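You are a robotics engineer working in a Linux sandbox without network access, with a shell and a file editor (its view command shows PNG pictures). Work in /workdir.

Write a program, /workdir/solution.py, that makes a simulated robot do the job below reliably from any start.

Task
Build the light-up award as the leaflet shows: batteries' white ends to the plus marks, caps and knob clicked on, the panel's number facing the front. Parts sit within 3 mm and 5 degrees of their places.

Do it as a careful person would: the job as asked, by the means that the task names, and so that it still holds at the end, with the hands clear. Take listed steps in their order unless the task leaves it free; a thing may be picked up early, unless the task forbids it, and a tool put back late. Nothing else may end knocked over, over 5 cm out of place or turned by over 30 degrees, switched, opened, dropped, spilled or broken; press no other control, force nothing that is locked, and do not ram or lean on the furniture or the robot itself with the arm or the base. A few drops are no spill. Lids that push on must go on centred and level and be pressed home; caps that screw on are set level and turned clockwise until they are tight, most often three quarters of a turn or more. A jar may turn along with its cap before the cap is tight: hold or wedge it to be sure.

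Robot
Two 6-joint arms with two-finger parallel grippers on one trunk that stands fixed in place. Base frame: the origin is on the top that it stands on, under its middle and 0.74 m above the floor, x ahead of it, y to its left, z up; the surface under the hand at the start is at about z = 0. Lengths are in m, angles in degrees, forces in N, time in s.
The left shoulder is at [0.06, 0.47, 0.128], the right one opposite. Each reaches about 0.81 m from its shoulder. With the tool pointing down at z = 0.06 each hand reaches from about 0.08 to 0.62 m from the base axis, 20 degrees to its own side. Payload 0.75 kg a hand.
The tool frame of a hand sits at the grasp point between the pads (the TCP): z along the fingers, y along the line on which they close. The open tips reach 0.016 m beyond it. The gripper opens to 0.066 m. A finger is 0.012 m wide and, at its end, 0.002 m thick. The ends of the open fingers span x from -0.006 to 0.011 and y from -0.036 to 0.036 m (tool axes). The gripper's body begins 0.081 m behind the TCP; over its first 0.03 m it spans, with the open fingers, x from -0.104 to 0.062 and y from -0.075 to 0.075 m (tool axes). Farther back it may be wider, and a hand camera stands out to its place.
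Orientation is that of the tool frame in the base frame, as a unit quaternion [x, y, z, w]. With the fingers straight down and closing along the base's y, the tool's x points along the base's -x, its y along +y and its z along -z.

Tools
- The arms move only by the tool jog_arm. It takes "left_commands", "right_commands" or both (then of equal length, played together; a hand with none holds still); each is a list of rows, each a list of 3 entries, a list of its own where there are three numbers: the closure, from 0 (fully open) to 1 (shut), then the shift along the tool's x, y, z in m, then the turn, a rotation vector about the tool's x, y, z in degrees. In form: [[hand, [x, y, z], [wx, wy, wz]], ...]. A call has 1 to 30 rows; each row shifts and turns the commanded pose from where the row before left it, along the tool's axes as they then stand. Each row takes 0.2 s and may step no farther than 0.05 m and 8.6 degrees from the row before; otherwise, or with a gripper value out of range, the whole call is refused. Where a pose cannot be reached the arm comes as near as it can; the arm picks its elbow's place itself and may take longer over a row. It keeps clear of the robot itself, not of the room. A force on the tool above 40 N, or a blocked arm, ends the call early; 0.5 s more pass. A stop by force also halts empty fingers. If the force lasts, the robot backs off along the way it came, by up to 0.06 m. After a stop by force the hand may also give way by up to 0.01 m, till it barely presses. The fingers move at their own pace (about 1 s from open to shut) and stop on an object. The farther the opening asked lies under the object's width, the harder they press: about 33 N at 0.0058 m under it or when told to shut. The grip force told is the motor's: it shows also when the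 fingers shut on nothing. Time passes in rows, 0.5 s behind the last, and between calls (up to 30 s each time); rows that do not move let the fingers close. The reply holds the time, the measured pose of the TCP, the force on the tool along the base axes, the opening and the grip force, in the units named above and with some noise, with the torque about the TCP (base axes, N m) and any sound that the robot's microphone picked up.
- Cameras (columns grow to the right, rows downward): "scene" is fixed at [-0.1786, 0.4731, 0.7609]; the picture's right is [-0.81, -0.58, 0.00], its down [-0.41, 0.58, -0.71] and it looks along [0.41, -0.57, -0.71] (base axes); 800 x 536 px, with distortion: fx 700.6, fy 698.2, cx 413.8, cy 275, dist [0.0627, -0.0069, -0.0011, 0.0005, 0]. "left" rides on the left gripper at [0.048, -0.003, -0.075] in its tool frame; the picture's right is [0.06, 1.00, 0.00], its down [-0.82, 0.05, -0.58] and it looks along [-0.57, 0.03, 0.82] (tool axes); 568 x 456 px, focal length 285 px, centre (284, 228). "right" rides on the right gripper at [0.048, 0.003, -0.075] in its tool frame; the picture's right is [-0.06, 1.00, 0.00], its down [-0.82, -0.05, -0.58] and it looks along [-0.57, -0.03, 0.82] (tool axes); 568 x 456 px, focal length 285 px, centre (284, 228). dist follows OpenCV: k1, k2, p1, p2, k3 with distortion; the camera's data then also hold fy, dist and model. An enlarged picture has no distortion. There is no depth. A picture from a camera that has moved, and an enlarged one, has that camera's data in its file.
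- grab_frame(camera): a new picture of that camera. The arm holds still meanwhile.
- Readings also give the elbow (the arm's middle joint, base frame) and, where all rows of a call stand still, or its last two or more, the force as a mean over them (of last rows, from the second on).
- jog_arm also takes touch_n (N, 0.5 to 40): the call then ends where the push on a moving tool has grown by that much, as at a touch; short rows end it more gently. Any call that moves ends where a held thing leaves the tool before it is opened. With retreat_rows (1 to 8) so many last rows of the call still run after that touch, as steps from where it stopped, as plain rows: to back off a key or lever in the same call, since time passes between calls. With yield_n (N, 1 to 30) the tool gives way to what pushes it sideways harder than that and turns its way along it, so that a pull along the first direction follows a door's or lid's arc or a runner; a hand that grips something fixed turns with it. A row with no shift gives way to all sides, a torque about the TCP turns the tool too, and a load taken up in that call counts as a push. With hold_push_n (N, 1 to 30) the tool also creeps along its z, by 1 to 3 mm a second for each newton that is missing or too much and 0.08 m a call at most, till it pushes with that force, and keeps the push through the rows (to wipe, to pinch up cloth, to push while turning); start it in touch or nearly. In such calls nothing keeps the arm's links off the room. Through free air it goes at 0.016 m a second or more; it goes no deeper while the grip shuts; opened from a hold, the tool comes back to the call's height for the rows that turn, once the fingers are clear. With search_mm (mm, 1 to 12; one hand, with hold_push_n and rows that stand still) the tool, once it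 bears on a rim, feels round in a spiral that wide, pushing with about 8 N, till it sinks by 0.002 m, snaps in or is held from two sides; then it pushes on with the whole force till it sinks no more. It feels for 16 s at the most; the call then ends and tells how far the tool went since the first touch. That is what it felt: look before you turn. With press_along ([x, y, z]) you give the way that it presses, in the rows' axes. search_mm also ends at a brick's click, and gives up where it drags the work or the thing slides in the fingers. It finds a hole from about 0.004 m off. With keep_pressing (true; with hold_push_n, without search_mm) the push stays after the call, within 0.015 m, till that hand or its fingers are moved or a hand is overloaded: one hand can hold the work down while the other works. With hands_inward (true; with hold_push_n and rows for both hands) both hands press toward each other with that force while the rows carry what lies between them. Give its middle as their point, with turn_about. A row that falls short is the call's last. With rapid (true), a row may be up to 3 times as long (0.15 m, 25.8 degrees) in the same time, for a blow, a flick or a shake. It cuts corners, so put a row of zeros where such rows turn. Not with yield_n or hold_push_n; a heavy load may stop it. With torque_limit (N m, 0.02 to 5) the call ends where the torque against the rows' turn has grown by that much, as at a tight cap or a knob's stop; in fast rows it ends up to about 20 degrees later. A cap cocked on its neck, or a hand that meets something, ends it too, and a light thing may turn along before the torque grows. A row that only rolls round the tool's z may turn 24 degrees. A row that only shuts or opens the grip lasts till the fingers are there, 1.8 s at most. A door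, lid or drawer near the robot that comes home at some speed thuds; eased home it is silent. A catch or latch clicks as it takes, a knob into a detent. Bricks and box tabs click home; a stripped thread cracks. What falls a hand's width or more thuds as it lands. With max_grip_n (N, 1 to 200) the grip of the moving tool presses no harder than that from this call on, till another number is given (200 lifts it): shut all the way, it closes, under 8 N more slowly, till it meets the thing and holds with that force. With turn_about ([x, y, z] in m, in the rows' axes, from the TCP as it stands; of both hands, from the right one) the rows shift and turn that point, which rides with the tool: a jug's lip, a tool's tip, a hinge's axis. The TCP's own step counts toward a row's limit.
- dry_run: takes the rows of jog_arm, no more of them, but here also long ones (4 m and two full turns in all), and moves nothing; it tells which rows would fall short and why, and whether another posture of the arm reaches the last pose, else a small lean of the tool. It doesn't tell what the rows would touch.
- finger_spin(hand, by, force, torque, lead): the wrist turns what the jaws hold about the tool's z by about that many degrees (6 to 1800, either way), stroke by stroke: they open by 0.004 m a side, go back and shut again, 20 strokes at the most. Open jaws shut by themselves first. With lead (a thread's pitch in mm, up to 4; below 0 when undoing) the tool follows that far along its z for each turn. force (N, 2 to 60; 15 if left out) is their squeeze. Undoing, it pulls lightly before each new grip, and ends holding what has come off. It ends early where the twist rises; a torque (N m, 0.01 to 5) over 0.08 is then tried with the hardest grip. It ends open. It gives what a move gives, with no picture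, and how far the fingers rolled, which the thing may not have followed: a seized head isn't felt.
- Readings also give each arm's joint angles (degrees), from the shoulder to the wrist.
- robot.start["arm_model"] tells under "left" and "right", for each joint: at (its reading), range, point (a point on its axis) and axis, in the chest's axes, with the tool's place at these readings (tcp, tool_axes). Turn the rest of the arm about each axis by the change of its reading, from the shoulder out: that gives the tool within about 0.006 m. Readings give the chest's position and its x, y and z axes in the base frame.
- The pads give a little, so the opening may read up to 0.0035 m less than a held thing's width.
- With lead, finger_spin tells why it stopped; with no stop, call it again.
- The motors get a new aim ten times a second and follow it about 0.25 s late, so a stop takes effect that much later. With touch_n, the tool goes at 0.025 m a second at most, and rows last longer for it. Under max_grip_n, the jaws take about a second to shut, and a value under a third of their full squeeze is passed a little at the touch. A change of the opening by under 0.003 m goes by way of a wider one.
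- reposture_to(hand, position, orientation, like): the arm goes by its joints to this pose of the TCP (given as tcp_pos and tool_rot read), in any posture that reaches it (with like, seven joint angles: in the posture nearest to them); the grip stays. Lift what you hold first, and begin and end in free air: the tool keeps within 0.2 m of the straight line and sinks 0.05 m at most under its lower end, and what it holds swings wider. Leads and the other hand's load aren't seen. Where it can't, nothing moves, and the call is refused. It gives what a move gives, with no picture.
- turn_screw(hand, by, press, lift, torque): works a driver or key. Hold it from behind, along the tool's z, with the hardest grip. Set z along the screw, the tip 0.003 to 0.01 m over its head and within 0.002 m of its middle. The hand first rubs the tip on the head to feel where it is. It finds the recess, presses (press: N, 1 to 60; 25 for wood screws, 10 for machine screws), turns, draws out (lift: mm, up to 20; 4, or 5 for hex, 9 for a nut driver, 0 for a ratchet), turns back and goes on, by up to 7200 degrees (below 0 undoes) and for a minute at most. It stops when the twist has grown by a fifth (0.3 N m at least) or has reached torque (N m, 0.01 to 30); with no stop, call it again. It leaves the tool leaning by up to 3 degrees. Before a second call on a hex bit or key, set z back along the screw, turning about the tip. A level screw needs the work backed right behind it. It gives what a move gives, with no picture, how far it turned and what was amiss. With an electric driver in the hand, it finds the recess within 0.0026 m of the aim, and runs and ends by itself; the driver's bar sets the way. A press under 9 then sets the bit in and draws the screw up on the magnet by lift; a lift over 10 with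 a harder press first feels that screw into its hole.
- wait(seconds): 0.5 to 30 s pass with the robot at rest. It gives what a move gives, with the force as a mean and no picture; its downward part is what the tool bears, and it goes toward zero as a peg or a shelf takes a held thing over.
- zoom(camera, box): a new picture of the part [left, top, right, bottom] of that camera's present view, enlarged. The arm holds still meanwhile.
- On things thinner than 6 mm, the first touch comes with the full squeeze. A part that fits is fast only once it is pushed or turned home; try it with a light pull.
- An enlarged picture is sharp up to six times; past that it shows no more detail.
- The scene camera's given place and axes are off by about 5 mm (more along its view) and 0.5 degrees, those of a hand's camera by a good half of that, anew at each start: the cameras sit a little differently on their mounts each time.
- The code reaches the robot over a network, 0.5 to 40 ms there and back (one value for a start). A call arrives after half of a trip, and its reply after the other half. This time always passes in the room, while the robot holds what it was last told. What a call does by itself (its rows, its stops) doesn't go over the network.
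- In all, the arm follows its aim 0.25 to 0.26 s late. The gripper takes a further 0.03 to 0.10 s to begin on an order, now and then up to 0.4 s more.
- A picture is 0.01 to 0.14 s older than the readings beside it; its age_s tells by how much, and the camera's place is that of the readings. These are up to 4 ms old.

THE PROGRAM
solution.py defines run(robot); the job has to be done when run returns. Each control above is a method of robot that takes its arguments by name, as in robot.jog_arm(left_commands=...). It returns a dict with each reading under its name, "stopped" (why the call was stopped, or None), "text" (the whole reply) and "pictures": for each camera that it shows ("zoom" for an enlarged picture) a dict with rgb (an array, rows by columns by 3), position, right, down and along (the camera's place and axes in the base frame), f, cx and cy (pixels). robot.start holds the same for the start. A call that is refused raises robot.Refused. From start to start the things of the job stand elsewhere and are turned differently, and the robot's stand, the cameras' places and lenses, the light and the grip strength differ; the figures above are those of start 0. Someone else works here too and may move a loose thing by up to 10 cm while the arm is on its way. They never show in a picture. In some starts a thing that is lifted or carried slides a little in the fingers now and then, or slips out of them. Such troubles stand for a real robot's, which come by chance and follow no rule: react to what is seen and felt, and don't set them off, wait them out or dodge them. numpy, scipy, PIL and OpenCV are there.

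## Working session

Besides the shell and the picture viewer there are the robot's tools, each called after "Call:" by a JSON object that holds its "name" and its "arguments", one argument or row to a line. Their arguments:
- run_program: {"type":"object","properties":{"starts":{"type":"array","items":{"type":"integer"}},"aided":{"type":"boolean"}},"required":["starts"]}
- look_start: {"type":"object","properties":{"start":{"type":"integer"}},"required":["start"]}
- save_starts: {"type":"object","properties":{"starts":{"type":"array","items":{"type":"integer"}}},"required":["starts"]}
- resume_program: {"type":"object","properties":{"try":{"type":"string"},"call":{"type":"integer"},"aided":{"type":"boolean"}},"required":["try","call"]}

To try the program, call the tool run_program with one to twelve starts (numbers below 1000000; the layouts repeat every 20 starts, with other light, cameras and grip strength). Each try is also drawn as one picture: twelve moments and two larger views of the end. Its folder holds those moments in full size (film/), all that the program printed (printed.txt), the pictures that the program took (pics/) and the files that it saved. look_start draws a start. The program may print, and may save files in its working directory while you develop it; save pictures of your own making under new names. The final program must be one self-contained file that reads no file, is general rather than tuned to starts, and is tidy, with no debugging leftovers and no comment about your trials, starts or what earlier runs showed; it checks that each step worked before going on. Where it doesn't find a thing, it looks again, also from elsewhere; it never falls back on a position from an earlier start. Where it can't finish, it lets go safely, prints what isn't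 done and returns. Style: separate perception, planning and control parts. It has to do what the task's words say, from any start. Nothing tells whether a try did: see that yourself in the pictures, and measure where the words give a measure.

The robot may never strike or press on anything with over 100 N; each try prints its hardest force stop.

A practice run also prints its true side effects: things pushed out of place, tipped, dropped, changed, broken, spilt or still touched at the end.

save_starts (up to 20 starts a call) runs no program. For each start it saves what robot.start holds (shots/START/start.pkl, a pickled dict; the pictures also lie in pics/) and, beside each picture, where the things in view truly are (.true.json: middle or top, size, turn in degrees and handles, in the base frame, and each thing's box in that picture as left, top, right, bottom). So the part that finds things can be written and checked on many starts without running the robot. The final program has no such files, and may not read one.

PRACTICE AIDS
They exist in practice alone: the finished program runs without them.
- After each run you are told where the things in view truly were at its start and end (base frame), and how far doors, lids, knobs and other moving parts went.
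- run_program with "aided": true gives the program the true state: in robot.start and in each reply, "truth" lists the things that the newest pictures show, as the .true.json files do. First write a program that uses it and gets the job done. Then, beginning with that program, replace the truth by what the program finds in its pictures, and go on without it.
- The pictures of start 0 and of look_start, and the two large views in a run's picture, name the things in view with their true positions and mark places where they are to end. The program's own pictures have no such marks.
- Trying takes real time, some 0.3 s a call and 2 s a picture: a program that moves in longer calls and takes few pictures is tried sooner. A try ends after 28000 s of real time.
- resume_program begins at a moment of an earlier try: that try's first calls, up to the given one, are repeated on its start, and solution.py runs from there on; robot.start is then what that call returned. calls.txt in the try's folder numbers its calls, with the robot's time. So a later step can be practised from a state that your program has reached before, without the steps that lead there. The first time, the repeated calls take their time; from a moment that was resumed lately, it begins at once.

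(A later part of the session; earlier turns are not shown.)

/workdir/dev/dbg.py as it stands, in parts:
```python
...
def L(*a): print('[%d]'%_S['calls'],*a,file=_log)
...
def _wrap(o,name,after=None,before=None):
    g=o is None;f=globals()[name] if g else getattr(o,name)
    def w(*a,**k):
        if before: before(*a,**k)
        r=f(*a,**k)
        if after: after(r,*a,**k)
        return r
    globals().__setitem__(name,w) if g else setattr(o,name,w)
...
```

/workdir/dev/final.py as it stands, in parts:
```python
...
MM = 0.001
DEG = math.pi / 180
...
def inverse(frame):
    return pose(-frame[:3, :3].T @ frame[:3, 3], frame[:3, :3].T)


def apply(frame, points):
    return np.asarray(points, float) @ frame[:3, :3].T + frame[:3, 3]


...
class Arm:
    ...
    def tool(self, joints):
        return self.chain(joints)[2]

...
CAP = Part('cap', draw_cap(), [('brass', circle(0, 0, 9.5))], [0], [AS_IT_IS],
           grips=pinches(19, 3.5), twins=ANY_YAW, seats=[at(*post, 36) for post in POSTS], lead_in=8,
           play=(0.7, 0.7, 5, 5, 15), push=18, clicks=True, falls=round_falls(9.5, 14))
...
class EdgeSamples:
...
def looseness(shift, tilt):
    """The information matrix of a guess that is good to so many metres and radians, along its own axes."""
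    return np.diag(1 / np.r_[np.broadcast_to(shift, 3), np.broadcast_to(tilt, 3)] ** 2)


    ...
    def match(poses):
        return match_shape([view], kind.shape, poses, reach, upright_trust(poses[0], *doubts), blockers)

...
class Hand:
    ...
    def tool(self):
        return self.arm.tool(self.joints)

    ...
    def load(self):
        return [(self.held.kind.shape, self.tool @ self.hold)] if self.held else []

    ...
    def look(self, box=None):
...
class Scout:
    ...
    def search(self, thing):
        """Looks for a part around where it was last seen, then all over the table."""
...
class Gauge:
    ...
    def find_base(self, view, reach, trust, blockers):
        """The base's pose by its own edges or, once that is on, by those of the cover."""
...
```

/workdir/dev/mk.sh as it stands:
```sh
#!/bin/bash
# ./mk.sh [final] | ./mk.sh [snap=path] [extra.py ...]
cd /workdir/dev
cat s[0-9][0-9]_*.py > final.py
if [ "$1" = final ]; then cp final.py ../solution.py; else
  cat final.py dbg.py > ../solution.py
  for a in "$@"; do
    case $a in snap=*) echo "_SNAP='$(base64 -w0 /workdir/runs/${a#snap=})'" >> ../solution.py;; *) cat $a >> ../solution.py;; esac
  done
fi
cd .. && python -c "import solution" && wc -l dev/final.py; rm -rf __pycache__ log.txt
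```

```bash
cd /workdir/dev && cat dbg.py; ls ../runs/051_start312 | head -50
```

```text
# ---- development wrapper (not part of the final program)
import pickle,os,time,json,base64
np.set_printoptions(precision=2,suppress=True,linewidth=200)
_log=open('log.txt','w',buffering=1);_S=dict(calls=0,pic=0,job=None)
def L(*a): print('[%d]'%_S['calls'],*a,file=_log)
class _R:
    def __init__(s,r): s.r=r;s.start=r.start;s.Refused=r.Refused
    def __getattr__(s,n):
        def f(**k):
            _S['calls']+=1;rep=getattr(s.r,n)(**k)
            new=set(rep)-_S.setdefault('keys',set(rep));_S['keys']|=new
            for x in new:
                if 'times' not in x and 'allow' not in x: L('NEWKEY',x,str(rep[x])[:200])
            if rep['stopped']: L('STOPPED',rep['stopped'])
            for x in rep:
                if 'sound' in x or 'heard' in x: L('SOUND',rep[x])
            _S['truth']=rep.get('truth')
            return rep
        return f
def _wrap(o,name,after=None,before=None):
    g=o is None;f=globals()[name] if g else getattr(o,name)
    def w(*a,**k):
        if before: before(*a,**k)
        r=f(*a,**k)
        if after: after(r,*a,**k)
        return r
    globals().__setitem__(name,w) if g else setattr(o,name,w)
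def _name(shape): return 'rod' if shape is ROD.shape else next((k.name.split()[-1] for k in ORDER+(BASE_KIND,STAND,LEAFLET) if k.shape is shape),'pin%d'%PIN_SHAPES.index(shape) if shape in PIN_SHAPES else '?')
def _fit(fit,views,*a,**k):
    for view in views: _fit1(fit,view,*a,**k)
def _fit1(fit,view,shape,guess,reach,trust,blockers=(),*a,**k):
    _S['pic']+=1;d=difference(guess,fit.place)
    L('  fit#%d %s sup %.2f n %d d'%(_S['pic'],_name(shape),fit.support,fit.sought),np.r_[d[:3]/MM,d[3:]/DEG].round(1),'sd',(np.sqrt(np.diag(np.linalg.inv(fit.information)))[:3]/MM))
    im=view.rgb[...,::-1].copy()
    for u in EdgeSamples(view,shape,fit.place,blockers).pixels: cv2.circle(im,tuple((u*16).round().astype(int).tolist()),12,(0,255,0),-1,cv2.LINE_AA,4)
    os.makedirs('fits',exist_ok=True);cv2.imwrite('fits/%03d.jpg'%_S['pic'],im)
    pickle.dump(dict(png=cv2.imencode('.png',view.rgb)[1],camera=view.camera,focal=view.focal,centre=view.centre,tool=getattr(view,'tool',None),opening=getattr(view,'opening',None),source=view.source,shape=_name(shape),guess=guess,place=fit.place,trust=trust,reach=reach,
        blockers=[(_name(s) if _name(s)!='?' else 'hand' if s is HAND else 'link' if s is LINK else 'f1' if s is FINGERS[1] else 'f-1',p) for s,p in blockers]),open('fits/%03d.pkl'%_S['pic'],'wb'))
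_wrap(None,'measure',_fit)
_wrap(None,'match_lying',lambda f,v,k,g,reach,doubts,bl:reach==13*MM and (_fit1(f,v,k.shape,g[0],reach,upright_trust(g[0],*doubts),bl),L('  UP %.2f'%f.place[2,2])))
_ci=Chart.__init__
def _chart(c,bench,views,*a,**k):
    _ci(c,bench,views,*a,**k)
    if _S['calls']!=_S.get('charted') or len(views)>16:
        pickle.dump(dict(views=[(cv2.imencode('.png',v.rgb)[1],v.camera,v.focal,v.centre,v.source,v.tool,v.opening) for v in views],casts=bench.casts,args=(a,k),things=[(t.place,t.seat,t.sure) for t in [bench.base,bench.leaflet]+bench.parts]),open('chart_%d.pkl'%_S['calls'],'wb')) if _S.get('installing') else 0
    _S['charted']=_S['calls']
Chart.__init__=_chart
_wrap(Scout,'review',before=lambda s:L('REVIEW'))
def _sent(r,h,*a,**k):
    x=''
    if h.held: x=' part %s'%(apply(inverse(_S['gauge'].base if _S.get('gauge') and _S['gauge'].hand is h else _S['job'].bench.base.place),(h.tool@h.hold)[:3,3])/MM).round(1)
    L('   ',h.side[0],_S.get('what',''),(h.tool[:3,3]/MM).round(1),'b %.1f w %.1f'%(h.bearing,h.width/MM)+x);_S.setdefault('hist',[]).append((_S['calls'],h.side,_S.get('what'),h.command.copy(),h.reading.copy(),h.force,h.bearing))
_wrap(Hand,'send',_sent)
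for _n in('follow','correct','sink','ease_off','bear_down','open_to','shut','still_holds'): _wrap(Hand,_n,before=lambda *a,_n=_n,**k:_S.update(what=_n))
_U=np.r_[[MM]*3,[DEG]*3]
_wrap(Hand,'aim',lambda r,h,g,p,t,height=0,**k:L('  aimed',h.miss(g,p,height)[0]/_U))
_wrap(Hand,'feel_in',lambda r,h,g,p,*a:L('FEEL',r,_S['calls']-_S['c0'],h.miss(g,p)[0]/_U),lambda *a:_S.update(c0=_S['calls']))
_wrap(Builder,'approach',lambda r,b,h,g,a:L('APPROACH',r,'left %.1f'%((h.height_over(g.entry(),g.foot())+g.kind.lead_in)/MM)))
_wrap(Builder,'press',before=lambda *a:L('PRESS'))
_wrap(Builder,'set_down',before=lambda *a:L('SETDOWN'))
_wrap(Onlooker,'watch',lambda r,g,*a:L('  SEEN',r is not None and step_between(g.base@g.seat,g.carrier()@r)/_U))
_wrap(None,'led_glow',lambda r,*a:r==r and L('  glow %.3f'%r))
_wrap(Gauge,'__init__',lambda r,g,*a:_S.update(gauge=g))
def _rel(r,g,*a,**k):
    p=inverse(g.base)@g.hand.tool@g.hand.hold;L('  REL',(p[:3,3]/MM).round(2),(turn_vector(p[:3,:3]@rot_z(-round(heading(p[:3,0])/math.pi)*math.pi))/DEG).round(1))
_wrap(Gauge,'sight_base',lambda r,g:g.hand.held and _rel(r,g))
_wrap(None,'weigh_up',lambda r,h,*a:L('  hold',(h.hold[:3,3]/MM),'up',h.hold[:2,2]/DEG))
for _c in(Gauge,Onlooker): _wrap(_c,'sight_part',lambda r,g:L('CHECK',g.kind.name,None if r is None else difference(g.aimed,r,g.kind.middle)/_U))
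_wrap(Builder,'choose',lambda r,*a:(lambda t,p:L('PICK',t.kind.name,p.arm.side,'final' if p.final else 'STOP','tilt %.0f cost %.1f'%(angle_between((p.start@p.grip.closing)[:3,2],-Z_AXIS)/DEG,p.cost),t.place[:3,3]/MM))(*r))
_wrap(Gauge,'find_part',lambda r,g,v,k,s:k is not g.kind and L('INSIDE',k.name,None if r is None else difference(s,r,k.middle)/_U))
_wrap(Scout,'search',lambda r,s,t:L('FOUND',t.kind.name,t.place[:3,3]/MM,'up %.2f'%t.place[2,2]),lambda s,t:L('SEARCH',t.kind.name))
_wrap(Calibration,'solve',lambda r,c:L('cal',len(c.sightings),'rms %.2f'%np.sqrt((c.errors(c.unknowns)[27:]**2).mean()),c.base[:3,3]/MM))
_wrap(Scout,'survey',lambda r,s:[L('at',t.kind.name,None if t.place is None else (t.place[:3,3]/MM).round()) for t in [s.bench.leaflet]+s.bench.parts])
_wrap(Setback,'__init__',lambda r,s,*a:L('SETBACK',*a))
def _snap(b,kind,seat):
    L('INSTALL',kind.name,seat[:3,3]/MM,'cpu %.0f'%time.process_time());B=b.bench;_S['gauge']=None;_S['installing']=1
    pickle.dump(dict(calls=_S['calls'],casts=B.casts,things=[(t.place,t.seat,t.sure) for t in [B.base,B.leaflet]+B.parts],start=_S['start'],
        hands=[(h.arm.offsets,h.arm.mount,{k:getattr(h,k) for k in('reading','command','way','lost','closure','given_mount','width','force')}) for h in b.crew.hands]),open('snap_%d.pkl'%_S['calls'],'wb'))
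_wrap(Builder,'advance',before=_snap)
_init=Builder.__init__
def _restore(b,robot):
    path=robot.start['time']>1
    if path: d=pickle.loads(base64.b64decode(_SNAP));robot.start=d['start']
    _S['start']={k:v for k,v in robot.start.items() if k!='truth'}
    _init(b,robot);_S['job']=b
    if path:
        B=b.bench;B.casts=d['casts'];_S['calls']=d['calls']
        for t,(p,s,*u) in zip([B.base,B.leaflet]+B.parts,d['things'][:2]+d['things'][-8:]): t.place,t.seat,t.sure=p,s,(u+[p is not None])[0]
        b.scout.survey=lambda:True
        for h,(o,m,x) in zip(b.crew.hands,d['hands']): h.arm.offsets,h.arm.mount=o,m;h.__dict__.update(x)
Builder.__init__=_restore
_run=run
def run(robot):
    try: _run(_R(robot))
    except Exception:
        import traceback;L(traceback.format_exc());print(traceback.format_exc()[-400:])
    pickle.dump(_S.get('hist'),open('hist.pkl','wb'))
    L('END calls',_S['calls'])
    L('END cpu %.0f'%time.process_time())
calls.txt
chart_121.pkl
film
film.png
fits
hist.pkl
log.txt
pics
printed.txt
snap_111.pkl
snap_184.pkl
snap_222.pkl
snap_257.pkl
snap_314.pkl
snap_537.pkl
snap_583.pkl
snap_626.pkl
snap_88.pkl
solution.py
```

```bash
cd /workdir/dev && cat t92.py; python t92.py cap | tail -30; python t92.py knob | tail -12; grep -n "CAP =\|KNOB =" -A6 s12_kinds.py
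```

```text
import glob,re,sys,numpy as np
np.set_printoptions(precision=1,suppress=True,linewidth=200)
K=sys.argv[1]
for f in sorted(glob.glob('/workdir/runs/03[2-9]*/log.txt')+glob.glob('/workdir/runs/04*/log.txt')):
    on=False;out=[];hold=None;fail=False
    for l in open(f):
        if 'INSTALL' in l: on=K in l
        if not on: continue
        if 'PICK' in l: out.append('\n   '+' '.join(l.split()[-13:-4]).split('cost')[0][-22:]);fail=False
        m=re.search(r'hold \[(.*)\] up \[(.*)\]',l)
        if m:
            h=np.array((m[1]+' '+m[2]).split(),float)
            if fail: out.append('dp%.1f'%(h[3]-hold[3]));fail=False
            hold=h
        m=re.search(r'FEEL (\w+) (\d+) \[(.*)\]',l)
        if m: out.append('hx%.0f %s%s(%.1f,%.1f)'%(hold[0],m[1][0],m[2],*np.array(m[3].split(),float)[:2]))
        m=re.search(r'APPROACH (\w+) left (.*)',l)
        if m: out.append(m[1][0]+m[2]);fail=m[1]=='False'
        m=re.search(r'CHECK.*\[(.*)\]',l)
        if m: out.append('CHK%s'%np.array(m[1].split(),float)[[0,1,2,3]])
    print(f.split('/')[3],' '.join(out).replace('\n   ','',1))
   ap right final tilt 0  hx3 T6(-0.3,-0.5) T0.7 CHK[-0.1  0.3 -1.2 -1. ]
046_start227 p right final tilt 10  hx2 T21(0.4,-0.1) T0.3 CHK[ 0.  -0.3 -1.2 -0.7] 
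   ap right final tilt 0  hx2 T6(-0.5,-0.1) T0.8 CHK[-0.1  0.3 -1.3 -0.6]
046_start246 ap right final tilt 0  hx3 T8(0.2,-0.2) T-0.0 CHK[-0.1 -0.4 -1.   0.4] 
   ap right final tilt 0  hx3 T4(-0.1,-0.3) T0.3 CHK[ 0.  -0.4 -1.   0.2]
046_start252 ap left final tilt 10  hx3 T7(-0.2,-0.6) T0.8 CHK[-0.1 -0.4 -2.9  0.1] 
   ap right final tilt 0  hx2 T18(-0.2,-0.4) T0.4 CHK[ 0.  -0.5 -1.4 -0.2]
046_start268 ap left final tilt 20  hx5 T6(-0.2,0.8) T1.0 CHK[ 0.   0.3 -0.6  0.2] 
   ap right final tilt 0  hx3 T16(0.1,-0.3) T0.5 CHK[ 0.  -0.3 -1.1 -0. ]
047_start229 cap left final tilt 0  hx5 T5(-0.5,-0.3) T0.4 CHK[ 0.3 -0.7 -2.4 -0.2] 
   p right final tilt 10  hx3 T12(-0.0,0.2) T0.5 CHK[ 0.  -0.1 -0.3 -0.6]
047_start230 ap right final tilt 0  hx4 T8(-0.4,-0.6) T0.4 CHK[-0.  -0.4 -1.2  0.2] 
   ap right final tilt 0  hx3 T8(-0.1,-0.2) T-0.4 CHK[ 0.3  0.4 -1.2 -0.7]
047_start233 cap left final tilt 0  hx6 T5(-0.5,0.1) T0.4 CHK[ 0.5 -0.6 -2.3 -0. ] 
   ap right final tilt 0  hx3 T5(-0.5,0.1) T-0.1 CHK[ 0.1 -0.2 -0.7 -0.1]
047_start234 ap right final tilt 0  
   ap right final tilt 0  hx3 T12(0.0,-0.4) T-0.5 CHK[ 0.1 -0.4 -1.3  0.1] 
   ap right final tilt 0  hx3 T5(-0.5,0.0) T0.3 CHK[ 0.  -0.6 -1.6 -0.2]
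047_start236 ap right final tilt 0  hx5 T9(-0.2,-0.1) T0.3 CHK[ 0.2 -0.6 -1.6 -0.3] 
   ap right final tilt 0  hx5 T5(-0.0,0.1) T0.3 CHK[ 0.6  0.8 -2.  -0.8]
047_start239 ap right STOP tilt 20  
   p right final tilt 10  hx5 T10(-0.1,-0.2) T0.3 CHK[ 0.1 -0.   0.  -0.6] 
   ap right STOP tilt 20  
   ap right final tilt 1  hx3 T7(-0.3,-0.4) T0.7 CHK[-0.2  0.4 -1.2 -0.4]
048_start240 p right final tilt 10  hx2 T11(0.1,0.1) T-0.2 CHK[-0.  -0.2 -0.8 -0.5] 
   ap right STOP tilt 20  
   ap right final tilt 1  hx3 T7(-0.2,-0.0) T-1.3 CHK[-0.1  0.5 -1.4 -0.6]
048_start253 cap left final tilt 0  hx4 T15(0.5,-0.4) T-0.1 CHK[ 0.5 -0.7 -2.5 -0.7] 
   ap right STOP tilt 20  
   ap right final tilt 1  hx1 T3(0.1,-0.5) T0.4 CHK[ 0.1 -0.2 -0.8  0.1]
046_start227 ob right final tilt 0  hx2 T10(-0.1,-0.1) T-0.2 CHK[ 0.2 -0.1  0.2  0.2]
046_start246 ob right final tilt 0  hx4 T3(0.0,0.0) T-0.0 CHK[-0.3 -0.2  0.8  0.5]
046_start252 ob right final tilt 0  hx2 T8(-0.1,-0.2) T-0.4 CHK[-0.1  0.1  0.3 -0.3]
046_start268 ob right final tilt 0  hx3 T16(0.1,0.2) T-0.3 CHK[-0.1  0.1  0.1 -0.2]
047_start229 b right final tilt 10  hx6 T8(0.1,-0.2) T0.4 CHK[-0.1 -0.1 -0.1  0.5]
047_start230 ob right final tilt 0  hx2 T6(-0.3,0.1) T-0.2 CHK[-0.1  0.1  0.3  0.4]
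047_start233 ob right final tilt 0  hx3 T10(-0.4,-0.1) T-0.1 CHK[-1.   3.7 -1.7 -0.4]
047_start234 ob right final tilt 0  hx3 T3(-0.2,0.1) T0.3 CHK[ 0.1 -0.1  0.9  1.5]
047_start236 ob right final tilt 0  hx2 T11(-0.2,0.0) T0.2 CHK[-0.  -0.1  0.   0.7]
047_start239 ob right final tilt 0  hx3 T11(0.1,-0.2) T0.1 CHK[ 0.2 -0.2  1.4  0.3]
048_start240 ob right final tilt 0  hx4 T8(-0.1,-0.3) T0.4 CHK[ 0.  -0.2  0.5  0. ]
048_start253 ob right final tilt 0  hx3 T7(0.2,-0.3) T-0.6 CHK[-1.1 -0.1  1.1 -0.6]
110:CAP = Part('cap', draw_cap(), [('brass', circle(0, 0, 9.5))], [0], [AS_IT_IS],
111-           grips=pinches(19, 3.5), twins=ANY_YAW, seats=[at(*post, 36) for post in POSTS], lead_in=8,
112-           play=(0.7, 0.7, 5, 5, 15), push=18, clicks=True, falls=round_falls(9.5, 14))
113:KNOB = Part('knob', draw_knob(), [('dark', circle(0, 0, 11.4))], [0], [AS_IT_IS],
114-            grips=pinches(22.8, 5), twins=ANY_YAW, seats=[at(*SHAFT, 37)], lead_in=8,
115-            play=(0.7, 0.7, 5, 5, 15), push=18, clicks=True, falls=round_falls(11.4, 16.2))
116-PANEL = Part('panel', draw_panel(), [], [0], [AS_IT_IS],
117-             grips=pinches(6, 85, gap=30), twins=[AS_IT_IS], seats=[at(18, 0, 22)], lead_in=28,
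118-             play=(0.55, 0.85, 4, 4, 0.7), push=7)
119-ORDER = (BAR, BATTERY, COVER, CAP, KNOB, PANEL)
```

```bash
cd /workdir/dev && cat > t120.py <<'E'
import glob,re,sys,numpy as np,collections
np.set_printoptions(precision=1,suppress=True,linewidth=200)
rows=[]
for f in sorted(glob.glob('/workdir/runs/03[2-9]*/log.txt')+glob.glob('/workdir/runs/0[45]*/log.txt')):
    cur=None
    for l in open(f):
        if 'PICK' in l:
            m=re.search(r'PICK (\w+ ?\w*) (left|right) (\w+) tilt (\d+)',l)
            cur=dict(run=f.split('/')[3],kind=m[1],hand=m[2],tilt=int(m[4]),feels=[],chk=None,last=None) if m and m[1] in('cap','knob') and m[3]=='final' else None
            if cur: rows.append(cur)
        if not cur: continue
        m=re.search(r'hold \[(.*)\] up \[(.*)\]',l)
        if m: cur['hold']=np.array((m[1]+' '+m[2]).split(),float)
        m=re.search(r'FEEL (\w+) (\d+) \[(.*)\]',l)
        if m: cur['feels'].append((m[1][0],int(m[2]),np.array(m[3].split(),float)[:2]))
        m=re.search(r'CHECK.*\[(.*)\]',l)
        if m: cur['chk']=np.array(m[1].split(),float)[:3]
        if 'INSTALL' in l: cur=None
rows=[r for r in rows if r['feels']]
c=collections.defaultdict(list)
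for r in rows: c[r['kind'],r['hand']].append(len(r['feels']))
for k,v in c.items(): print(k,len(v),collections.Counter(v))
for r in rows:
    if len(r['feels'])>1 or r['hand']=='left': print(r['run'],r['kind'],r['hand'],r['tilt'],r['hold'],' '.join('%s%d%s'%f for f in r['feels']),'CHK',r['chk'])
E
python t120.py
```

```text
('cap', 'right') 146 Counter({1: 144, 3: 1, 6: 1})
('knob', 'right') 81 Counter({1: 81})
('cap', 'left') 27 Counter({1: 23, 6: 3, 2: 1})
('knob', 'left') 1 Counter({1: 1})
032_start163 cap left 10 [ 4.3  0.5 18.8  9.4 -0. ] T10[-0.8 -0.1] CHK [ 1.6  0.6 -0.5]
032_start168 cap left 20 [ 1.1 -0.  20.6 19.8  0.5] T12[-0.2 -0.5] CHK [-0.9 -0.5 -0.5]
032_start169 cap left 0 [ 4.1 -1.  19.2 -0.4  0.4] T12[-0.3 -0.5] CHK [ 0.1 -0.2 -0.9]
033_start164 cap right 10 [ 2.7  0.1 16.7 11.2 -0.2] T6[ 0.5 -0.3] F7[ 0.1 -0.2] T6[ 0.2 -1.1] CHK [-0.1 -0.3 -0.1]
034_start172 cap left 10 [ 2.5  0.6 19.1  9.3 -0.7] T5[0.4 0.6] CHK [ 0.1  0.4 -0.6]
034_start173 cap left 0 [ 2.6  0.6 18.6 -0.3  0. ] T5[0.4 1.2] CHK [ 0.5 -1.1 -3.4]
034_start182 cap left 35 [  4.9  -0.1  25.1 -24.6  -0.6] F17[-0.3  1.1] F17[-0.9  3.4] F22[0.3 1.1] F17[-0.4  1.9] F22[0.1 1.3] F16[0.1 0.5] CHK None
034_start182 cap left 32 [  4.3  -0.1  25.7 -21.   -0.2] F18[-0.5  1.6] CHK None
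034_start182 cap left 38 [  3.3   0.1  22.8 -32.2  -0.9] F20[-1.5  3.1] F45[-0.4  0.5] F17[-0.3  0.5] F17[-0.4 -0.1] F50[0.1 0.4] F25[0.4 0.4] CHK None
035_start182 knob left 10 [ 2.7 -0.1 21.6 10.9 -0.6] T16[-0.1  0.2] CHK [-0.2 -0.8  3. ]
036_start188 cap left 20 [ 6.   0.4 19.2 18.7 -0.4] T4[-0.1  0.4] CHK [-0.8 -0.1 -0.5]
036_start189 cap left 0 [ 3.4 -1.3 20.6 -0.2 -0.2] T3[0.  0.2] CHK [ 0.3 -0.8 -2.6]
036_start191 cap right 0 [ 3.4  0.8 19.2  2.5 -0.6] F13[ 0.1 -0.1] F3[-0.4  0.1] F5[-0.2 -0.2] F20[0.1 0.2] F5[ 0.1 -0.3] F21[-0.  -0.5] CHK None
036_start192 cap left 10 [ 2.1 -0.1 18.6  9.3  0.1] T12[0.7 0.5] CHK [-0.3 -0.7 -0.1]
036_start193 cap left 0 [ 3.1  0.6 18.4 -0.7  0.5] T21[0.3 0.8] CHK [ 0.4 -0.8 -2.6]
037_start183 cap left 10 [ 3.1 -0.6 20.8  9.5 -0.7] T20[0.1 0.1] CHK [ 0.1  0.2 -0.7]
037_start195 cap left 10 [ 1.5  0.9 21.5 10.1 -0.2] T22[0.6 0.7] CHK [-0.   0.2 -1.2]
037_start203 cap left 10 [ 4.2  1.  19.1  9.3 -0.2] T17[0.7 0.2] CHK [ 0.4  0.1 -0.5]
038_start209 cap left 0 [ 3.2  0.2 21.2  0.1 -0.2] F15[-0.6  0.5] T16[-0.4 -0.1] CHK [ 0.5 -1.2 -2.6]
039_start208 cap left 20 [  5.1   0.3  20.9 -19.4   0.3] T10[-0.1 -0. ] CHK [ 0.1 -0.1 -0.3]
039_start212 cap left 10 [ 3.5 -0.  19.1  9.3  0.1] T9[-0.6 -0.5] CHK [ 0.   0.  -0.1]
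039_start213 cap left 0 [ 1.6  0.5 18.4 -0.6 -0. ] T9[0.5 0.7] CHK [ 0.  -0.2 -1.7]
046_start223 cap left 10 [ 4.5  0.8 19.2  9.3 -0.5] T12[0.1 0.7] CHK [ 0.4  0.  -1.1]
046_start252 cap left 10 [ 2.8 -0.3 21.4  9.5  0.3] T7[-0.2 -0.6] CHK [-0.1 -0.4 -2.9]
046_start268 cap left 20 [ 4.9  1.  21.5 19.2 -0.5] T6[-0.2  0.8] CHK [ 0.   0.3 -0.6]
047_start229 cap left 0 [ 4.9 -0.7 19.4  0.1  0.1] T5[-0.5 -0.3] CHK [ 0.3 -0.7 -2.4]
047_start233 cap left 0 [ 5.6  1.8 19.5 -0.5  0.6] T5[-0.5  0.1] CHK [ 0.5 -0.6 -2.3]
048_start253 cap left 0 [ 3.7  0.  20.7 -0.1  0.1] T15[ 0.5 -0.4] CHK [ 0.5 -0.7 -2.5]
051_start303 cap left 10 [ 3.5 -0.9 17.7  9.3 -0. ] T6[-0.8  0.1] CHK [ 0.2  0.1 -0.8]
051_start312 cap left 10 [ 6.2  0.9 17.4 11.3 -0.1] F9[-0.1 -0.2] F50[-1.3 -0. ] F6[ 0.1 -0.1] F10[0.1 0.1] F32[-0.4  0.2] T11[-1.3  0.8] CHK [ 0.1 -0.2 -2.5]
```

```bash
cd /workdir/dev && python - <<'E'
import cv2,numpy as np
d='/workdir/runs/051_start312/fits/'
ims=[]
for n in (56,57,58,59,60,61,96,97,98):
    im=cv2.imread(d+'%03d.jpg'%n);im=cv2.resize(im,(568,456));cv2.putText(im,str(n),(5,25),0,0.9,(0,0,255),2);ims.append(im)
cv2.imwrite('/tmp/m.png',np.vstack([np.hstack(ims[i:i+3]) for i in (0,3,6)]))
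E
ls -la /tmp/m.png
```

```text
-rw-r--r-- 1 agent agent 2700806 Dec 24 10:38 /tmp/m.png
```

View /tmp/m.png

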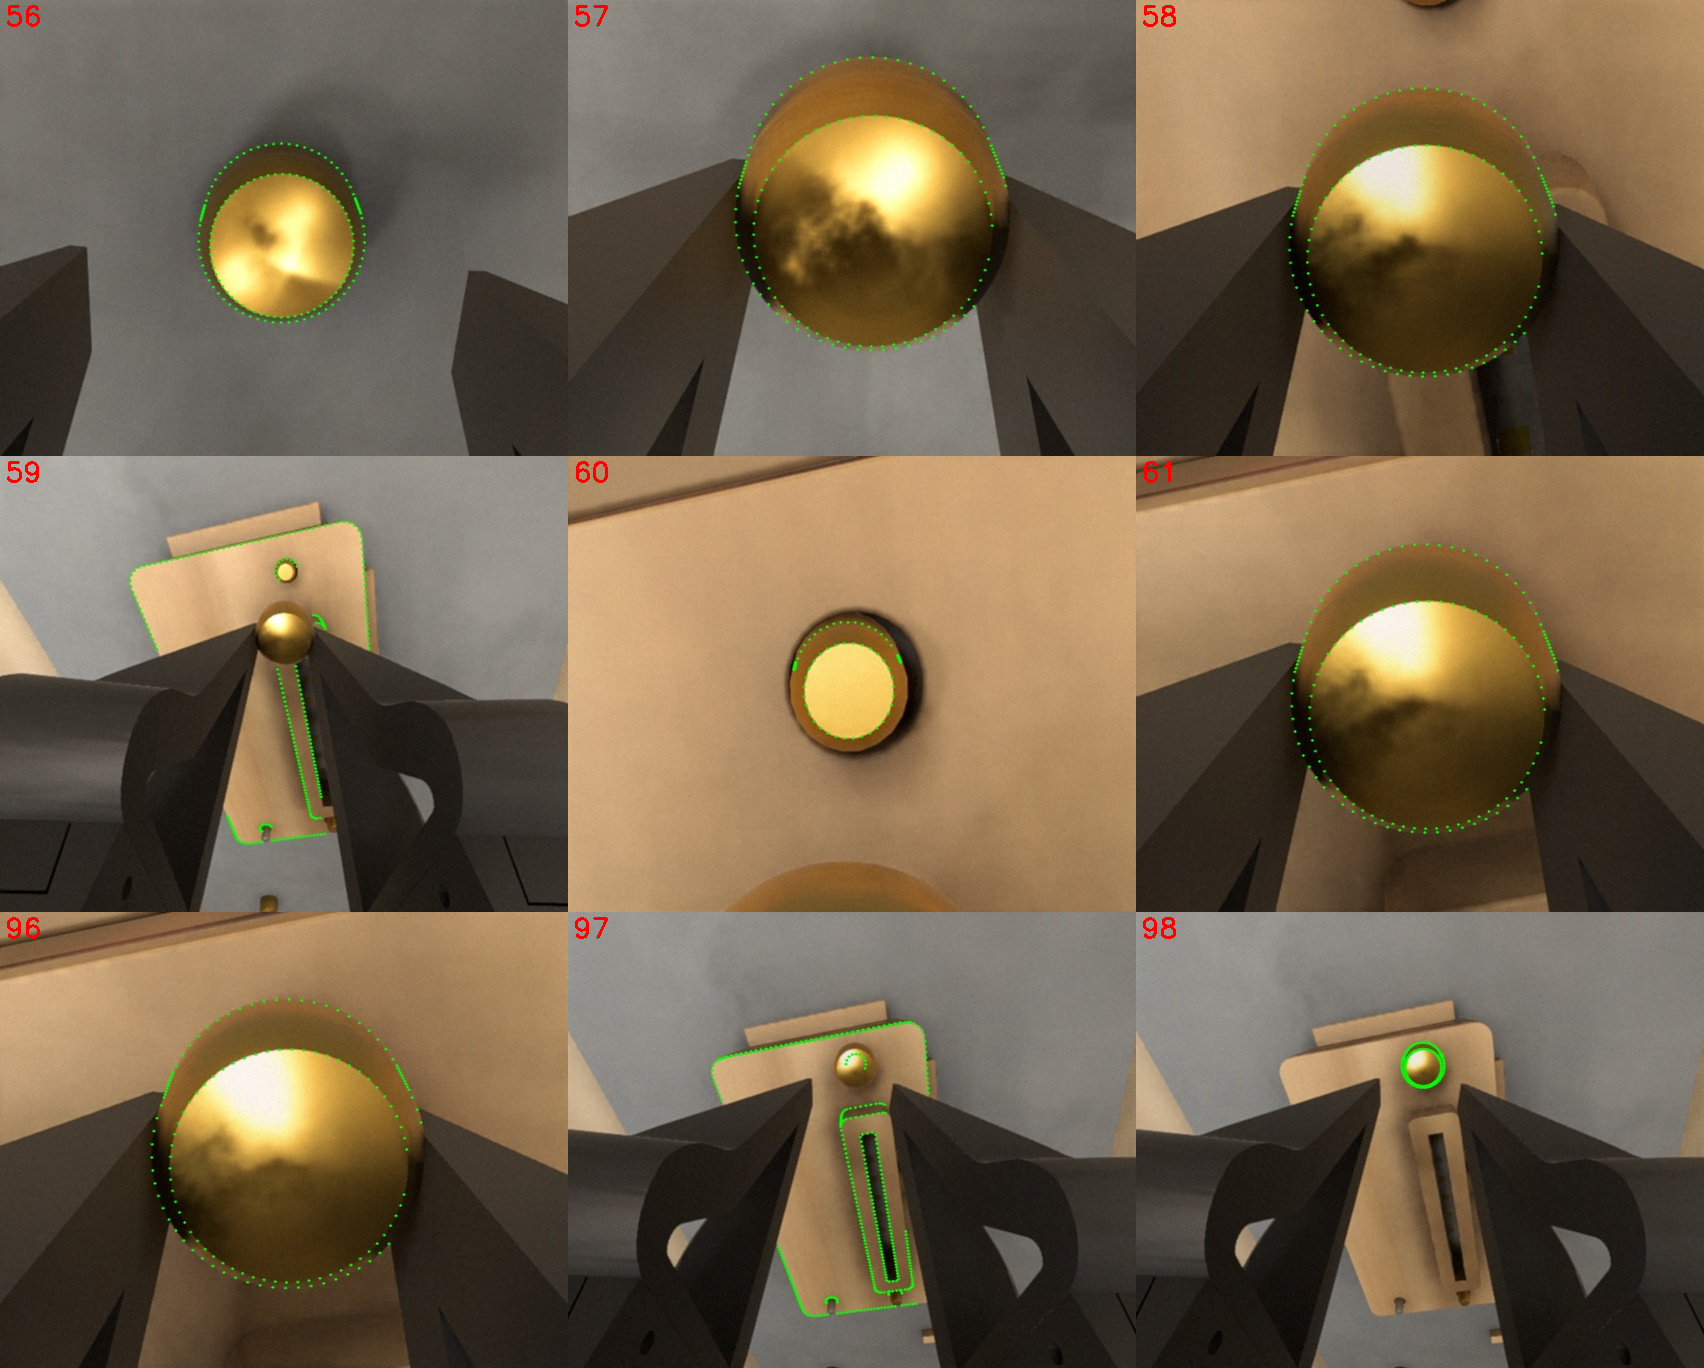

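```bash
cd /workdir/dev && cat > x_near.py <<'E'

def _probe(tag):
    g=_S['gauge'];h=g.hand
    if g.kind is not CAP or not h.held: return
    try:
        b=g.find_base(h.look(),6*MM,looseness(2*MM,0.7*DEG),h.load())
        p=apply(inverse(g.base)@b,g.aimed[:3,3])-g.aimed[:3,3]
        L('PROBE',tag,'pin moved',p/MM,'part',(apply(inverse(b),(h.tool@h.hold)[:3,3])/MM),'aim',g.aimed[:3,3]/MM,'q',h.reading/DEG)
    except Setback: pass
_wrap(Gauge,'sight_from_near',lambda r,g:_probe('near'))
_wrap(Gauge,'sight_from_above',lambda r,g:_probe('above'))
_wrap(Hand,'aim',lambda *a,**k:_probe('aimed'))
_wrap(Hand,'feel_in',lambda *a,**k:_probe('felt'))
_wrap(Hand,'push_down',lambda *a,**k:_probe('pushed'))
def _stop(*a): raise KeyboardInterrupt
class _Done(Exception): pass
def _end(r,b,h,t,g):
    raise _Done()
_wrap(Builder,'insert',_end)
E
./mk.sh snap=051_start312/snap_314.pkl x_near.py; sed -n 312,317p ../runs/051_start312/calls.txt | cut -c1-150
```

```text
2470 dev/final.py
312 508.3 s jog_arm
313 510.0 s jog_arm
314 510.0 s grab_frame
315 517.5 s jog_arm
316 522.2 s jog_arm
317 523.3 s jog_arm
```

Call:
{"name": "resume_program", "arguments": {
  "try": "051_start312",
  "call": 314
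}}

```text
start 312: the program ran to its end; ended at 582 s after 52 calls; force stops 0; side effects: none; picture: runs/052_start312/film.png
truly, at the start (base frame, m): led bar middle [0.143, 0.256, 0.007], turned -96.0 degrees; slotted cover middle [0.39, -0.235, 0.032], turned 53.0 degrees; engraved panel middle [0.442, 0.35, 0.082], turned -90.0 degrees; teal battery middle [0.432, 0.122, 0.022], turned -21.0 degrees; teal battery middle [0.396, 0.061, 0.022], turned -149.0 degrees; dome cap middle [0.242, -0.08, 0.022], turned -90.0 degrees; dome cap middle [0.242, -0.14, 0.022], turned -90.0 degrees; dimmer knob middle [0.23, -0.229, 0.023], turned 6.0 degrees; light base middle [0.307, 0.1, 0.038], turned -90.0 degrees; light kit board middle [0.327, 0.1, 0.019], turned -90.0 degrees; light-up award leaflet middle [0.617, 0.068, 0.133], turned -90.0 degrees
truly, at the end (base frame, m): led bar middle [0.323, 0.1, 0.029], turned 90.0 degrees; slotted cover middle [0.306, 0.1, 0.054], turned -90.0 degrees; engraved panel middle [0.442, 0.35, 0.082], turned -90.0 degrees; dome cap middle [0.324, 0.182, 0.058], turned 27.0 degrees; dome cap middle [0.242, -0.14, 0.022], turned -90.0 degrees; dimmer knob middle [0.23, -0.229, 0.023], turned 6.0 degrees; light base middle [0.306, 0.101, 0.038], turned -90.0 degrees; light kit board middle [0.327, 0.1, 0.019], turned -90.0 degrees; light-up award leaflet middle [0.617, 0.068, 0.133], turned -90.0 degrees
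3, in attempt
    step(*arguments)
    ~~~~^^^^^^^^^^^^
  File "solution.py", line 2496, in w
    r=f(*a,**k)
  File "solution.py", line 2259, in advance
    self.insert(hand, thing, gauge)
    ~~~~~~~~~~~^^^^^^^^^^^^^^^^^^^^
  File "solution.py", line 2497, in w
    if after: after(r,*a,**k)
              ~~~~~^^^^^^^^^^
  File "solution.py", line 2590, in _end
    raise _Done()
<run_path>._Done
```

```bash
cd /workdir/dev && ./mk.sh final >/dev/null; grep -v "^  File\|^    \|Traceback" ../runs/052_start312/log.txt | cut -c1-230 | head -90
```

```text
[314] INSTALL cap [18. 81. 36.] cpu 1
[314] PICK cap left final tilt 10 cost 0.4 [239.98 -82.49  15.  ]
[316] NEWKEY left_mean force [0.51, -0.2, 0.14]
[316] NEWKEY right_mean force [6.12, 0.33, 3.11]
[316]     r follow [ 267.3 -473.8  282.2] b -9.6 w 32.2
[317]     l open_to [262.9 472.3 283.8] b -7.7 w 32.8
[319]     l follow [237.4 -76.3  71.3] b -5.2 w 32.8
[320]   fit#1 cap sup 0.84 n 130 d [-0.8  3.2 -0.7  0.3 -0.1  0.6] sd [0.04 0.05 0.2 ]
[320]   UP 1.00
[321]     l follow [236.9 -75.5  53.1] b 0.6 w 32.8
[322]     l follow [236.6 -75.8  38.5] b 0.7 w 32.8
[323]     l correct [233.4 -74.7  34.9] b 0.3 w 32.8
[324]     l correct [234.3 -75.2  34.2] b -4.0 w 32.8
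[324]   aimed [ 0.38  0.08  3.15 -0.27  0.11  0.03]
[325]     l shut [235.1 -75.5  34.6] b -2.4 w 17.6
[326]     l follow [235.4 -73.1  51.4] b -8.0 w 17.6 part [ -64.9 -176.4   16. ]
[327]   fit#2 cap sup 0.90 n 111 d [ 1.1 -2.5  0.4 -0.8 -0.3 -0.1] sd [0.05 0.06 0.2 ]
[327]   hold [ 4.54  0.99 21.04] up [ 9.32 -0.31]
[328]     l follow [314.8 160.7 105.5] b -1.2 w 17.6 part [15.3 67.6 70.4]
[329]   fit#3 cap sup 0.88 n 110 d [-0.  -0.1  0.1 -0.3  0.1 -0.1] sd [0.06 0.07 0.21]
[329]   hold [ 4.45  0.98 20.94] up [ 9.63 -0.29]
[330] NEWKEY taken 
[330]   fit#4 cover sup 0.95 n 282 d [-0.8  0.1  0.2  0.1  0.  -0.1] sd [0.07 0.05 0.18]
[330]   REL [13.88 67.7  69.86] [ -0.9   0.1 -14.5]
[331]   fit#5 pin0 sup 1.00 n 87 d [-0.5  0.2 -0.1 -0.   0.   0. ] sd [0.02 0.02 0.14]
[332]   fit#6 cover sup 0.96 n 287 d [ 0.  -0.  -0.1  0.   0.  -0. ] sd [0.07 0.05 0.18]
[332] PROBE above pin moved [ 0.03 -0.02 -0.08] part [13.85 67.73 69.83] aim [17.49 81.25 35.95] q [-55.02  15.65  93.95   9.08  75.15  47.11]
[333]     l follow [317.1 174.2  91.4] b -3.7 w 17.6 part [18.2 81.  56.1]
[334]     l correct [316.8 173.8  88.4] b -3.5 w 17.6 part [18.2 80.4 53.1]
[334]   aimed [ 0.13 -0.28  0.88  0.01  0.1  -0.37]
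[335]   fit#7 cover sup 0.93 n 284 d [ 0.2 -0.1  0.1  0.  -0.1  0. ] sd [0.08 0.08 0.16]
[335] PROBE aimed pin moved [ 0.21 -0.09  0.23] part [16.35 80.48 52.81] aim [17.49 81.25 35.95] q [-53.98  14.68  98.79   9.95  70.35  47.41]
[336]     l sink [316.6 173.6  87.8] b -3.0 w 17.6 part [17.9 80.1 52.4]
[337]     l sink [316.3 173.9  87.3] b -3.5 w 17.6 part [17.7 80.5 52. ]
[338]     l sink [316.3 173.8  86.2] b -3.8 w 17.6 part [17.6 80.5 50.9]
[339]   fit#8 cap sup 0.87 n 112 d [ 0.   0.   0.1 -0.1 -0.1 -0.1] sd [0.05 0.07 0.2 ]
[339]   hold [ 4.47  0.99 20.88] up [ 9.66 -0.36]
[340]   fit#9 cover sup 0.94 n 283 d [ 0.3  0.1  0.1 -0.  -0.1  0. ] sd [0.07 0.08 0.16]
[340] PROBE near pin moved [0.25 0.1  0.06] part [15.56 80.77 50.95] aim [17.49 81.25 35.95] q [-53.93  14.83  99.     9.77  70.19  47.47]
[341]     l correct [317.3 173.6  85.8] b -2.8 w 17.6 part [18.8 80.2 50.5]
[342]     l sink [317.1 173.7  82.2] b -3.2 w 17.6 part [18.5 80.5 47. ]
[343]     l correct [316.7 174.5  80.9] b -4.7 w 17.6 part [18.  81.3 45.7]
[344]     l correct [315.8 173.7  80.3] b -4.7 w 17.6 part [17.  80.5 45.1]
[345]     l correct [315.9 173.8  80.3] b -4.5 w 17.6 part [17.2 80.7 45.1]
[346]     l correct [316.4 174.   80.2] b -4.7 w 17.6 part [17.7 80.9 45. ]
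[347]     l sink [316.  173.8  80.1] b -3.6 w 17.6 part [17.2 80.6 44.8]
[348]     l correct [316.2 173.9  80. ] b -3.4 w 17.6 part [17.3 80.7 44.7]
[349]     l correct [317.1 174.8  79.7] b -2.2 w 17.6 part [18.2 81.8 44.5]
[350]     l correct [316.8 175.3  79.4] b -4.7 w 17.6 part [17.9 82.3 44.2]
[351]     l correct [316.8 175.1  79.4] b -1.6 w 17.6 part [18.3 81.9 44.2]
[352]     l correct [316.2 174.7  79.7] b -3.4 w 17.6 part [17.7 81.5 44.5]
[353]     l sink [316.2 174.6  79.6] b 1.6 w 17.6 part [17.7 81.4 44.4]
[354]     l sink [316.2 174.5  79.6] b 4.7 w 17.6 part [17.7 81.3 44.4]
[355]     l sink [316.3 174.4  79.6] b 2.2 w 17.6 part [17.8 81.3 44.4]
[356]     l sink [316.4 174.4  79.6] b 4.4 w 17.6 part [17.9 81.2 44.4]
[357]     l sink [317.6 174.2  74.2] b 1.3 w 17.6 part [19.  81.2 39. ]
[357] FEEL True 17 [-2.09  0.82  4.93  0.24  0.16  3.28]
[358]   fit#10 cover sup 0.94 n 229 d [ 0.2 -0.1 -0.1 -0.  -0.2  0. ] sd [0.08 0.07 0.15]
[358] PROBE felt pin moved [ 0.15 -0.1  -0.06] part [17.1  81.29 38.94] aim [17.49 81.25 35.95] q [-53.98  16.71  98.88  10.23  69.74  50.86]
[359]     l bear_down [317.7 174.1  73. ] b -0.4 w 17.6 part [19.1 81.1 37.8]
[360]     l bear_down [317.8 173.7  72.7] b 6.1 w 17.6 part [19.2 80.6 37.5]
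[361] NEWKEY heard snap
[361] SOUND snap
[361]     l bear_down [317.9 174.   71.7] b 11.2 w 17.6 part [19.3 80.9 36.6]
[362]     l ease_off [317.9 174.1  71.8] b 3.7 w 17.6 part [19.4 81.  36.7]
[363]   fit#11 cover sup 0.95 n 223 d [ 0.4 -0.2 -0.1  0.  -0.2  0. ] sd [0.08 0.06 0.16]
[363] PROBE pushed pin moved [ 0.31 -0.19  0.03] part [17.48 81.29 36.35] aim [17.49 81.25 35.95] q [-53.96  16.95  99.05  10.32  69.29  50.8 ]
[363] APPROACH True left 0.4
[364]     l open_to [316.9 173.8  70. ] b -0.6 w 27.7
[365]     l follow [314.6 174.9 108.8] b -9.4 w 27.7
[366]   fit#12 cover sup 0.93 n 363 d [ 0.1 -0.2  0.1  0.  -0.  -0. ] sd [0.07 0.09 0.2 ]
[366]   fit#13 cap sup 0.83 n 130 d [-0.1 -0.2 -0.7 -0.8 -0.1  0.2] sd [0.12 0.15 0.82]
[366]   fit#14 cap sup 0.76 n 130 d [ 0.  -0.1 -7.1 -1.3 -0.6 -0.2] sd [0.12 0.14 0.76]
[366] CHECK cap [-0.07 -0.13 -0.71 -0.79 -0.1   0.17]
<run_path>._Done

[366] END calls 366
[366] END cpu 3
```

```bash
cd /workdir/dev && cat s05_kin.py | sed -n 1,140p; cat > t121.py <<'E'
import glob,re,sys,pickle,os,numpy as np
np.set_printoptions(precision=2,suppress=True,linewidth=200)
for f in sorted(glob.glob('/workdir/runs/%s*/log.txt'%sys.argv[1])):
    d=os.path.dirname(f);last={};out={'left':[],'right':[]};on=False
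    for l in open(f):
        if 'INSTALL' in l: on=True
        m=re.match(r'\[(\d+)\]     ([lr]) (\w+) \[(.*?)\]',l)
        if m: last[m[2]]=(int(m[1]),np.array(m[4].split(),float))
        m=re.match(r'\[(\d+)\]   fit#(\d+)',l)
        if m and on:
            p=d+'/fits/%03d.pkl'%int(m[2])
            if not os.path.exists(p): continue
            F=pickle.load(open(p,'rb'));s=F['source']
            if s in out and s[0] in last and int(m[1])-last[s[0]][0]==1:
                out[s].append(F['tool'][:3,:3].T@(F['tool'][:3,3]*1e3-last[s[0]][1]))
    print(os.path.basename(d),*['%s n%d %s sd %s'%(s,len(v),np.median(v,axis=0),np.std(v,axis=0)) for s,v in out.items() if v])
E
python t121.py 051; python t121.py 046; python t121.py 047
```

```text
class Arm:
    """One arm's joints (waist, shoulder, elbow, forearm roll, wrist pitch, wrist roll; signed as the right arm's),
    and its calibration: what to add to the joints' readings, and where the camera sits on the tool."""

    UPPER_ARM = np.array([0.0595, 0.0, 0.3])
    FOREARM = 0.3
    WRIST = 0.1997
    LOWEST = np.array([-170, -100, 14, -170, -100, -170]) * DEG
    HIGHEST = np.array([170, 66, 170, 170, 122, 170]) * DEG

    def __init__(self, side, start):
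        self.side = side
        self.signs = np.array([-1, 1, 1, -1, 1, -1]) if side == 'left' else np.ones(6)
        self.shoulder = np.array(start['arm_model'][side]['point'][1]) + np.round(start['chest position'], 3)
        self.offsets = np.zeros(6)
        self.mount = np.eye(4)

    def from_reading(self, angles):
        return np.delete(angles, 2) * DEG * self.signs

    def chain(self, joints):
        """Where each joint is, where its axis points, and the tool's pose."""
        waist = rot_z(joints[0])
        upper = waist @ rot_y(joints[1])
        fore = upper @ rot_y(joints[2])
        twisted = fore @ rot_z(joints[3])
        tool = twisted @ rot_y(joints[4]) @ rot_z(joints[5])
        elbow = self.shoulder + upper @ self.UPPER_ARM
        wrist = elbow + fore[:, 2] * self.FOREARM
        points = np.array([self.shoulder, self.shoulder, elbow, wrist, wrist, wrist])
        axes = np.array([Z_AXIS, waist[:, 1], waist[:, 1], fore[:, 2], twisted[:, 1], tool[:, 2]])
        return points, axes, pose(wrist + tool[:, 2] * self.WRIST, tool)

    def tool(self, joints):
        return self.chain(joints)[2]

    def rates(self, joints, point=(0, 0, 0)):
        """How a point that rides with the tool shifts, and how the tool turns, for a unit turn of each joint."""
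        points, axes, tool = self.chain(joints)
        return np.vstack([np.cross(axes, apply(tool, point) - points).T, axes.T])

    def refined(self, joints, tool, trust):
        """Joint angles corrected to agree with a reading of the tool's pose."""
        rates = self.rates(joints)
        weighted = rates.T @ trust
        return joints + np.linalg.solve(weighted @ rates + np.eye(6) / (0.04 * DEG) ** 2,
                                        weighted @ difference(self.tool(joints), tool))

    def solve(self, tool):
        """The elbow-up joints for a tool pose, or None where the arm is too short; limits are not looked at."""
        wrist = tool[:3, 3] - tool[:3, 2] * self.WRIST - self.shoulder
        upper, crank = np.linalg.norm(self.UPPER_ARM), math.atan2(self.UPPER_ARM[0], self.UPPER_ARM[2])
        cosine = (wrist @ wrist - upper ** 2 - self.FOREARM ** 2) / (2 * upper * self.FOREARM)
        if abs(cosine) > 1:
            return None
        bend = math.acos(cosine)
        lean = (math.atan2(math.hypot(*wrist[:2]), wrist[2])
                - math.atan2(self.FOREARM * math.sin(bend), upper + self.FOREARM * cosine))
        hand = (rot_z(heading(wrist)) @ rot_y(lean + bend)).T @ tool[:3, :3]
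        return np.array([heading(wrist), lean - crank, bend + crank, heading(hand[:, 2]),
                         math.acos(np.clip(hand[2, 2], -1, 1)), math.atan2(hand[2, 1], -hand[2, 0])])

    def leeway(self, joints):
        """How far the joint nearest to a limit is from it; below zero where the pose is out of reach."""
        if joints is None:
            return -1.0
        read = joints - self.offsets
        straight_wrist, straight_elbow = read[4] - 20 * DEG, read[2] - 26 * DEG
        return min((read - self.LOWEST).min(), (self.HIGHEST - read).min(), straight_wrist, straight_elbow)

    def reach(self, tool, leeway=0.0):
        joints = self.solve(tool)
        return joints if self.leeway(joints) >= leeway else None
051_start303 left n29 [-1.37  1.05  0.06] sd [1.   0.45 0.2 ] right n59 [-0.49  0.31 -0.28] sd [61.5  15.99 27.13]
051_start312 left n48 [-0.12 -1.52  0.04] sd [0.49 0.38 0.2 ] right n61 [-0.05 -0.22 -0.24] sd [34.72 39.98 21.69]
046_start218 left n12 [-0.98 -0.07 -0.2 ] sd [0.63 0.47 0.19] right n64 [-0.07 -0.39 -0.14] sd [20.87 12.14  9.47]
046_start219 left n8 [-1.48 -0.25  0.03] sd [0.74 0.47 0.18] right n76 [-0.16  0.11 -0.35] sd [42.88 15.93 16.77]
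046_start220 left n10 [ 0.99 -0.1   0.25] sd [0.12 0.66 0.16] right n66 [ 0.13 -0.29  0.15] sd [35.42  8.57 16.91]
046_start221 left n12 [-0.64  0.98 -0.05] sd [0.53 0.37 0.17] right n72 [ 0.04  0.03 -0.08] sd [20.68 13.48  8.03]
046_start222 left n15 [0.89 1.3  0.19] sd [0.68 0.87 0.21] right n58 [0.25 0.02 0.12] sd [36.69  9.64 18.01]
046_start223 left n33 [ 0.4  -1.28 -0.33] sd [0.76 0.61 0.13] right n43 [-0.26 -0.17  0.09] sd [43.8  11.3  20.41]
046_start224 left n10 [-0.66  0.68  0.06] sd [0.58 0.46 0.12] right n62 [ 0.21  0.27 -0.01] sd [36.08  8.99 17.09]
046_start225 left n15 [ 0.03  1.74 -0.08] sd [0.85 0.74 0.1 ] right n57 [ 0.31  0.22 -0.14] sd [38.02  9.65 17.76]
046_start227 left n22 [-0.73  1.3  -0.02] sd [0.76 0.44 0.23] right n48 [-0.21  0.39 -0.37] sd [41.94 10.37 19.41]
046_start246 left n13 [-0.81  0.06  0.04] sd [23.38 24.45 16.35] right n64 [-0.26  0.17 -0.21] sd [22.77 13.38 12.16]
046_start252 left n31 [-1.17 -0.05 -0.35] sd [0.58 0.41 0.2 ] right n45 [-0.24  0.18 -0.36] sd [25.18 30.27 17.12]
046_start268 left n34 [-1.02 -0.79 -0.17] sd [26.8  17.46 19.59] right n50 [ 0.06  0.13 -0.2 ] sd [25.4  16.04 15.12]
047_start229 left n44 [-1.1  -0.58 -0.04] sd [0.33 0.63 0.18] right n36 [-0.35 -0.25 -0.43] sd [62.44 15.26 40.1 ]
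047_start230 left n8 [ 0.94 -0.4  -0.28] sd [0.34 0.35 0.15] right n88 [ 0.03 -0.15 -0.41] sd [22.79 18.59  3.67]
047_start233 left n29 [ 0.69 -1.27 -0.15] sd [0.58 0.44 0.11] right n59 [-0.16 -0.09 -0.03] sd [39.61 44.56 22.16]
047_start234 left n9 [-0.84 -1.    0.1 ] sd [0.26 0.76 0.15] right n80 [ 0.05 -0.04 -0.15] sd [24.1  13.28 10.  ]
047_start236 left n3 [ 0.23 -2.23 -0.29] sd [0.51 0.5  0.32] right n87 [-0.23 -0.4  -0.06] sd [23.22 13.85  9.98]
047_start239 left n8 [ 0.91 -0.83  0.3 ] sd [0.66 0.21 0.18] right n80 [-0.07 -0.16 -0.13] sd [47.92 27.77 25.78]
```

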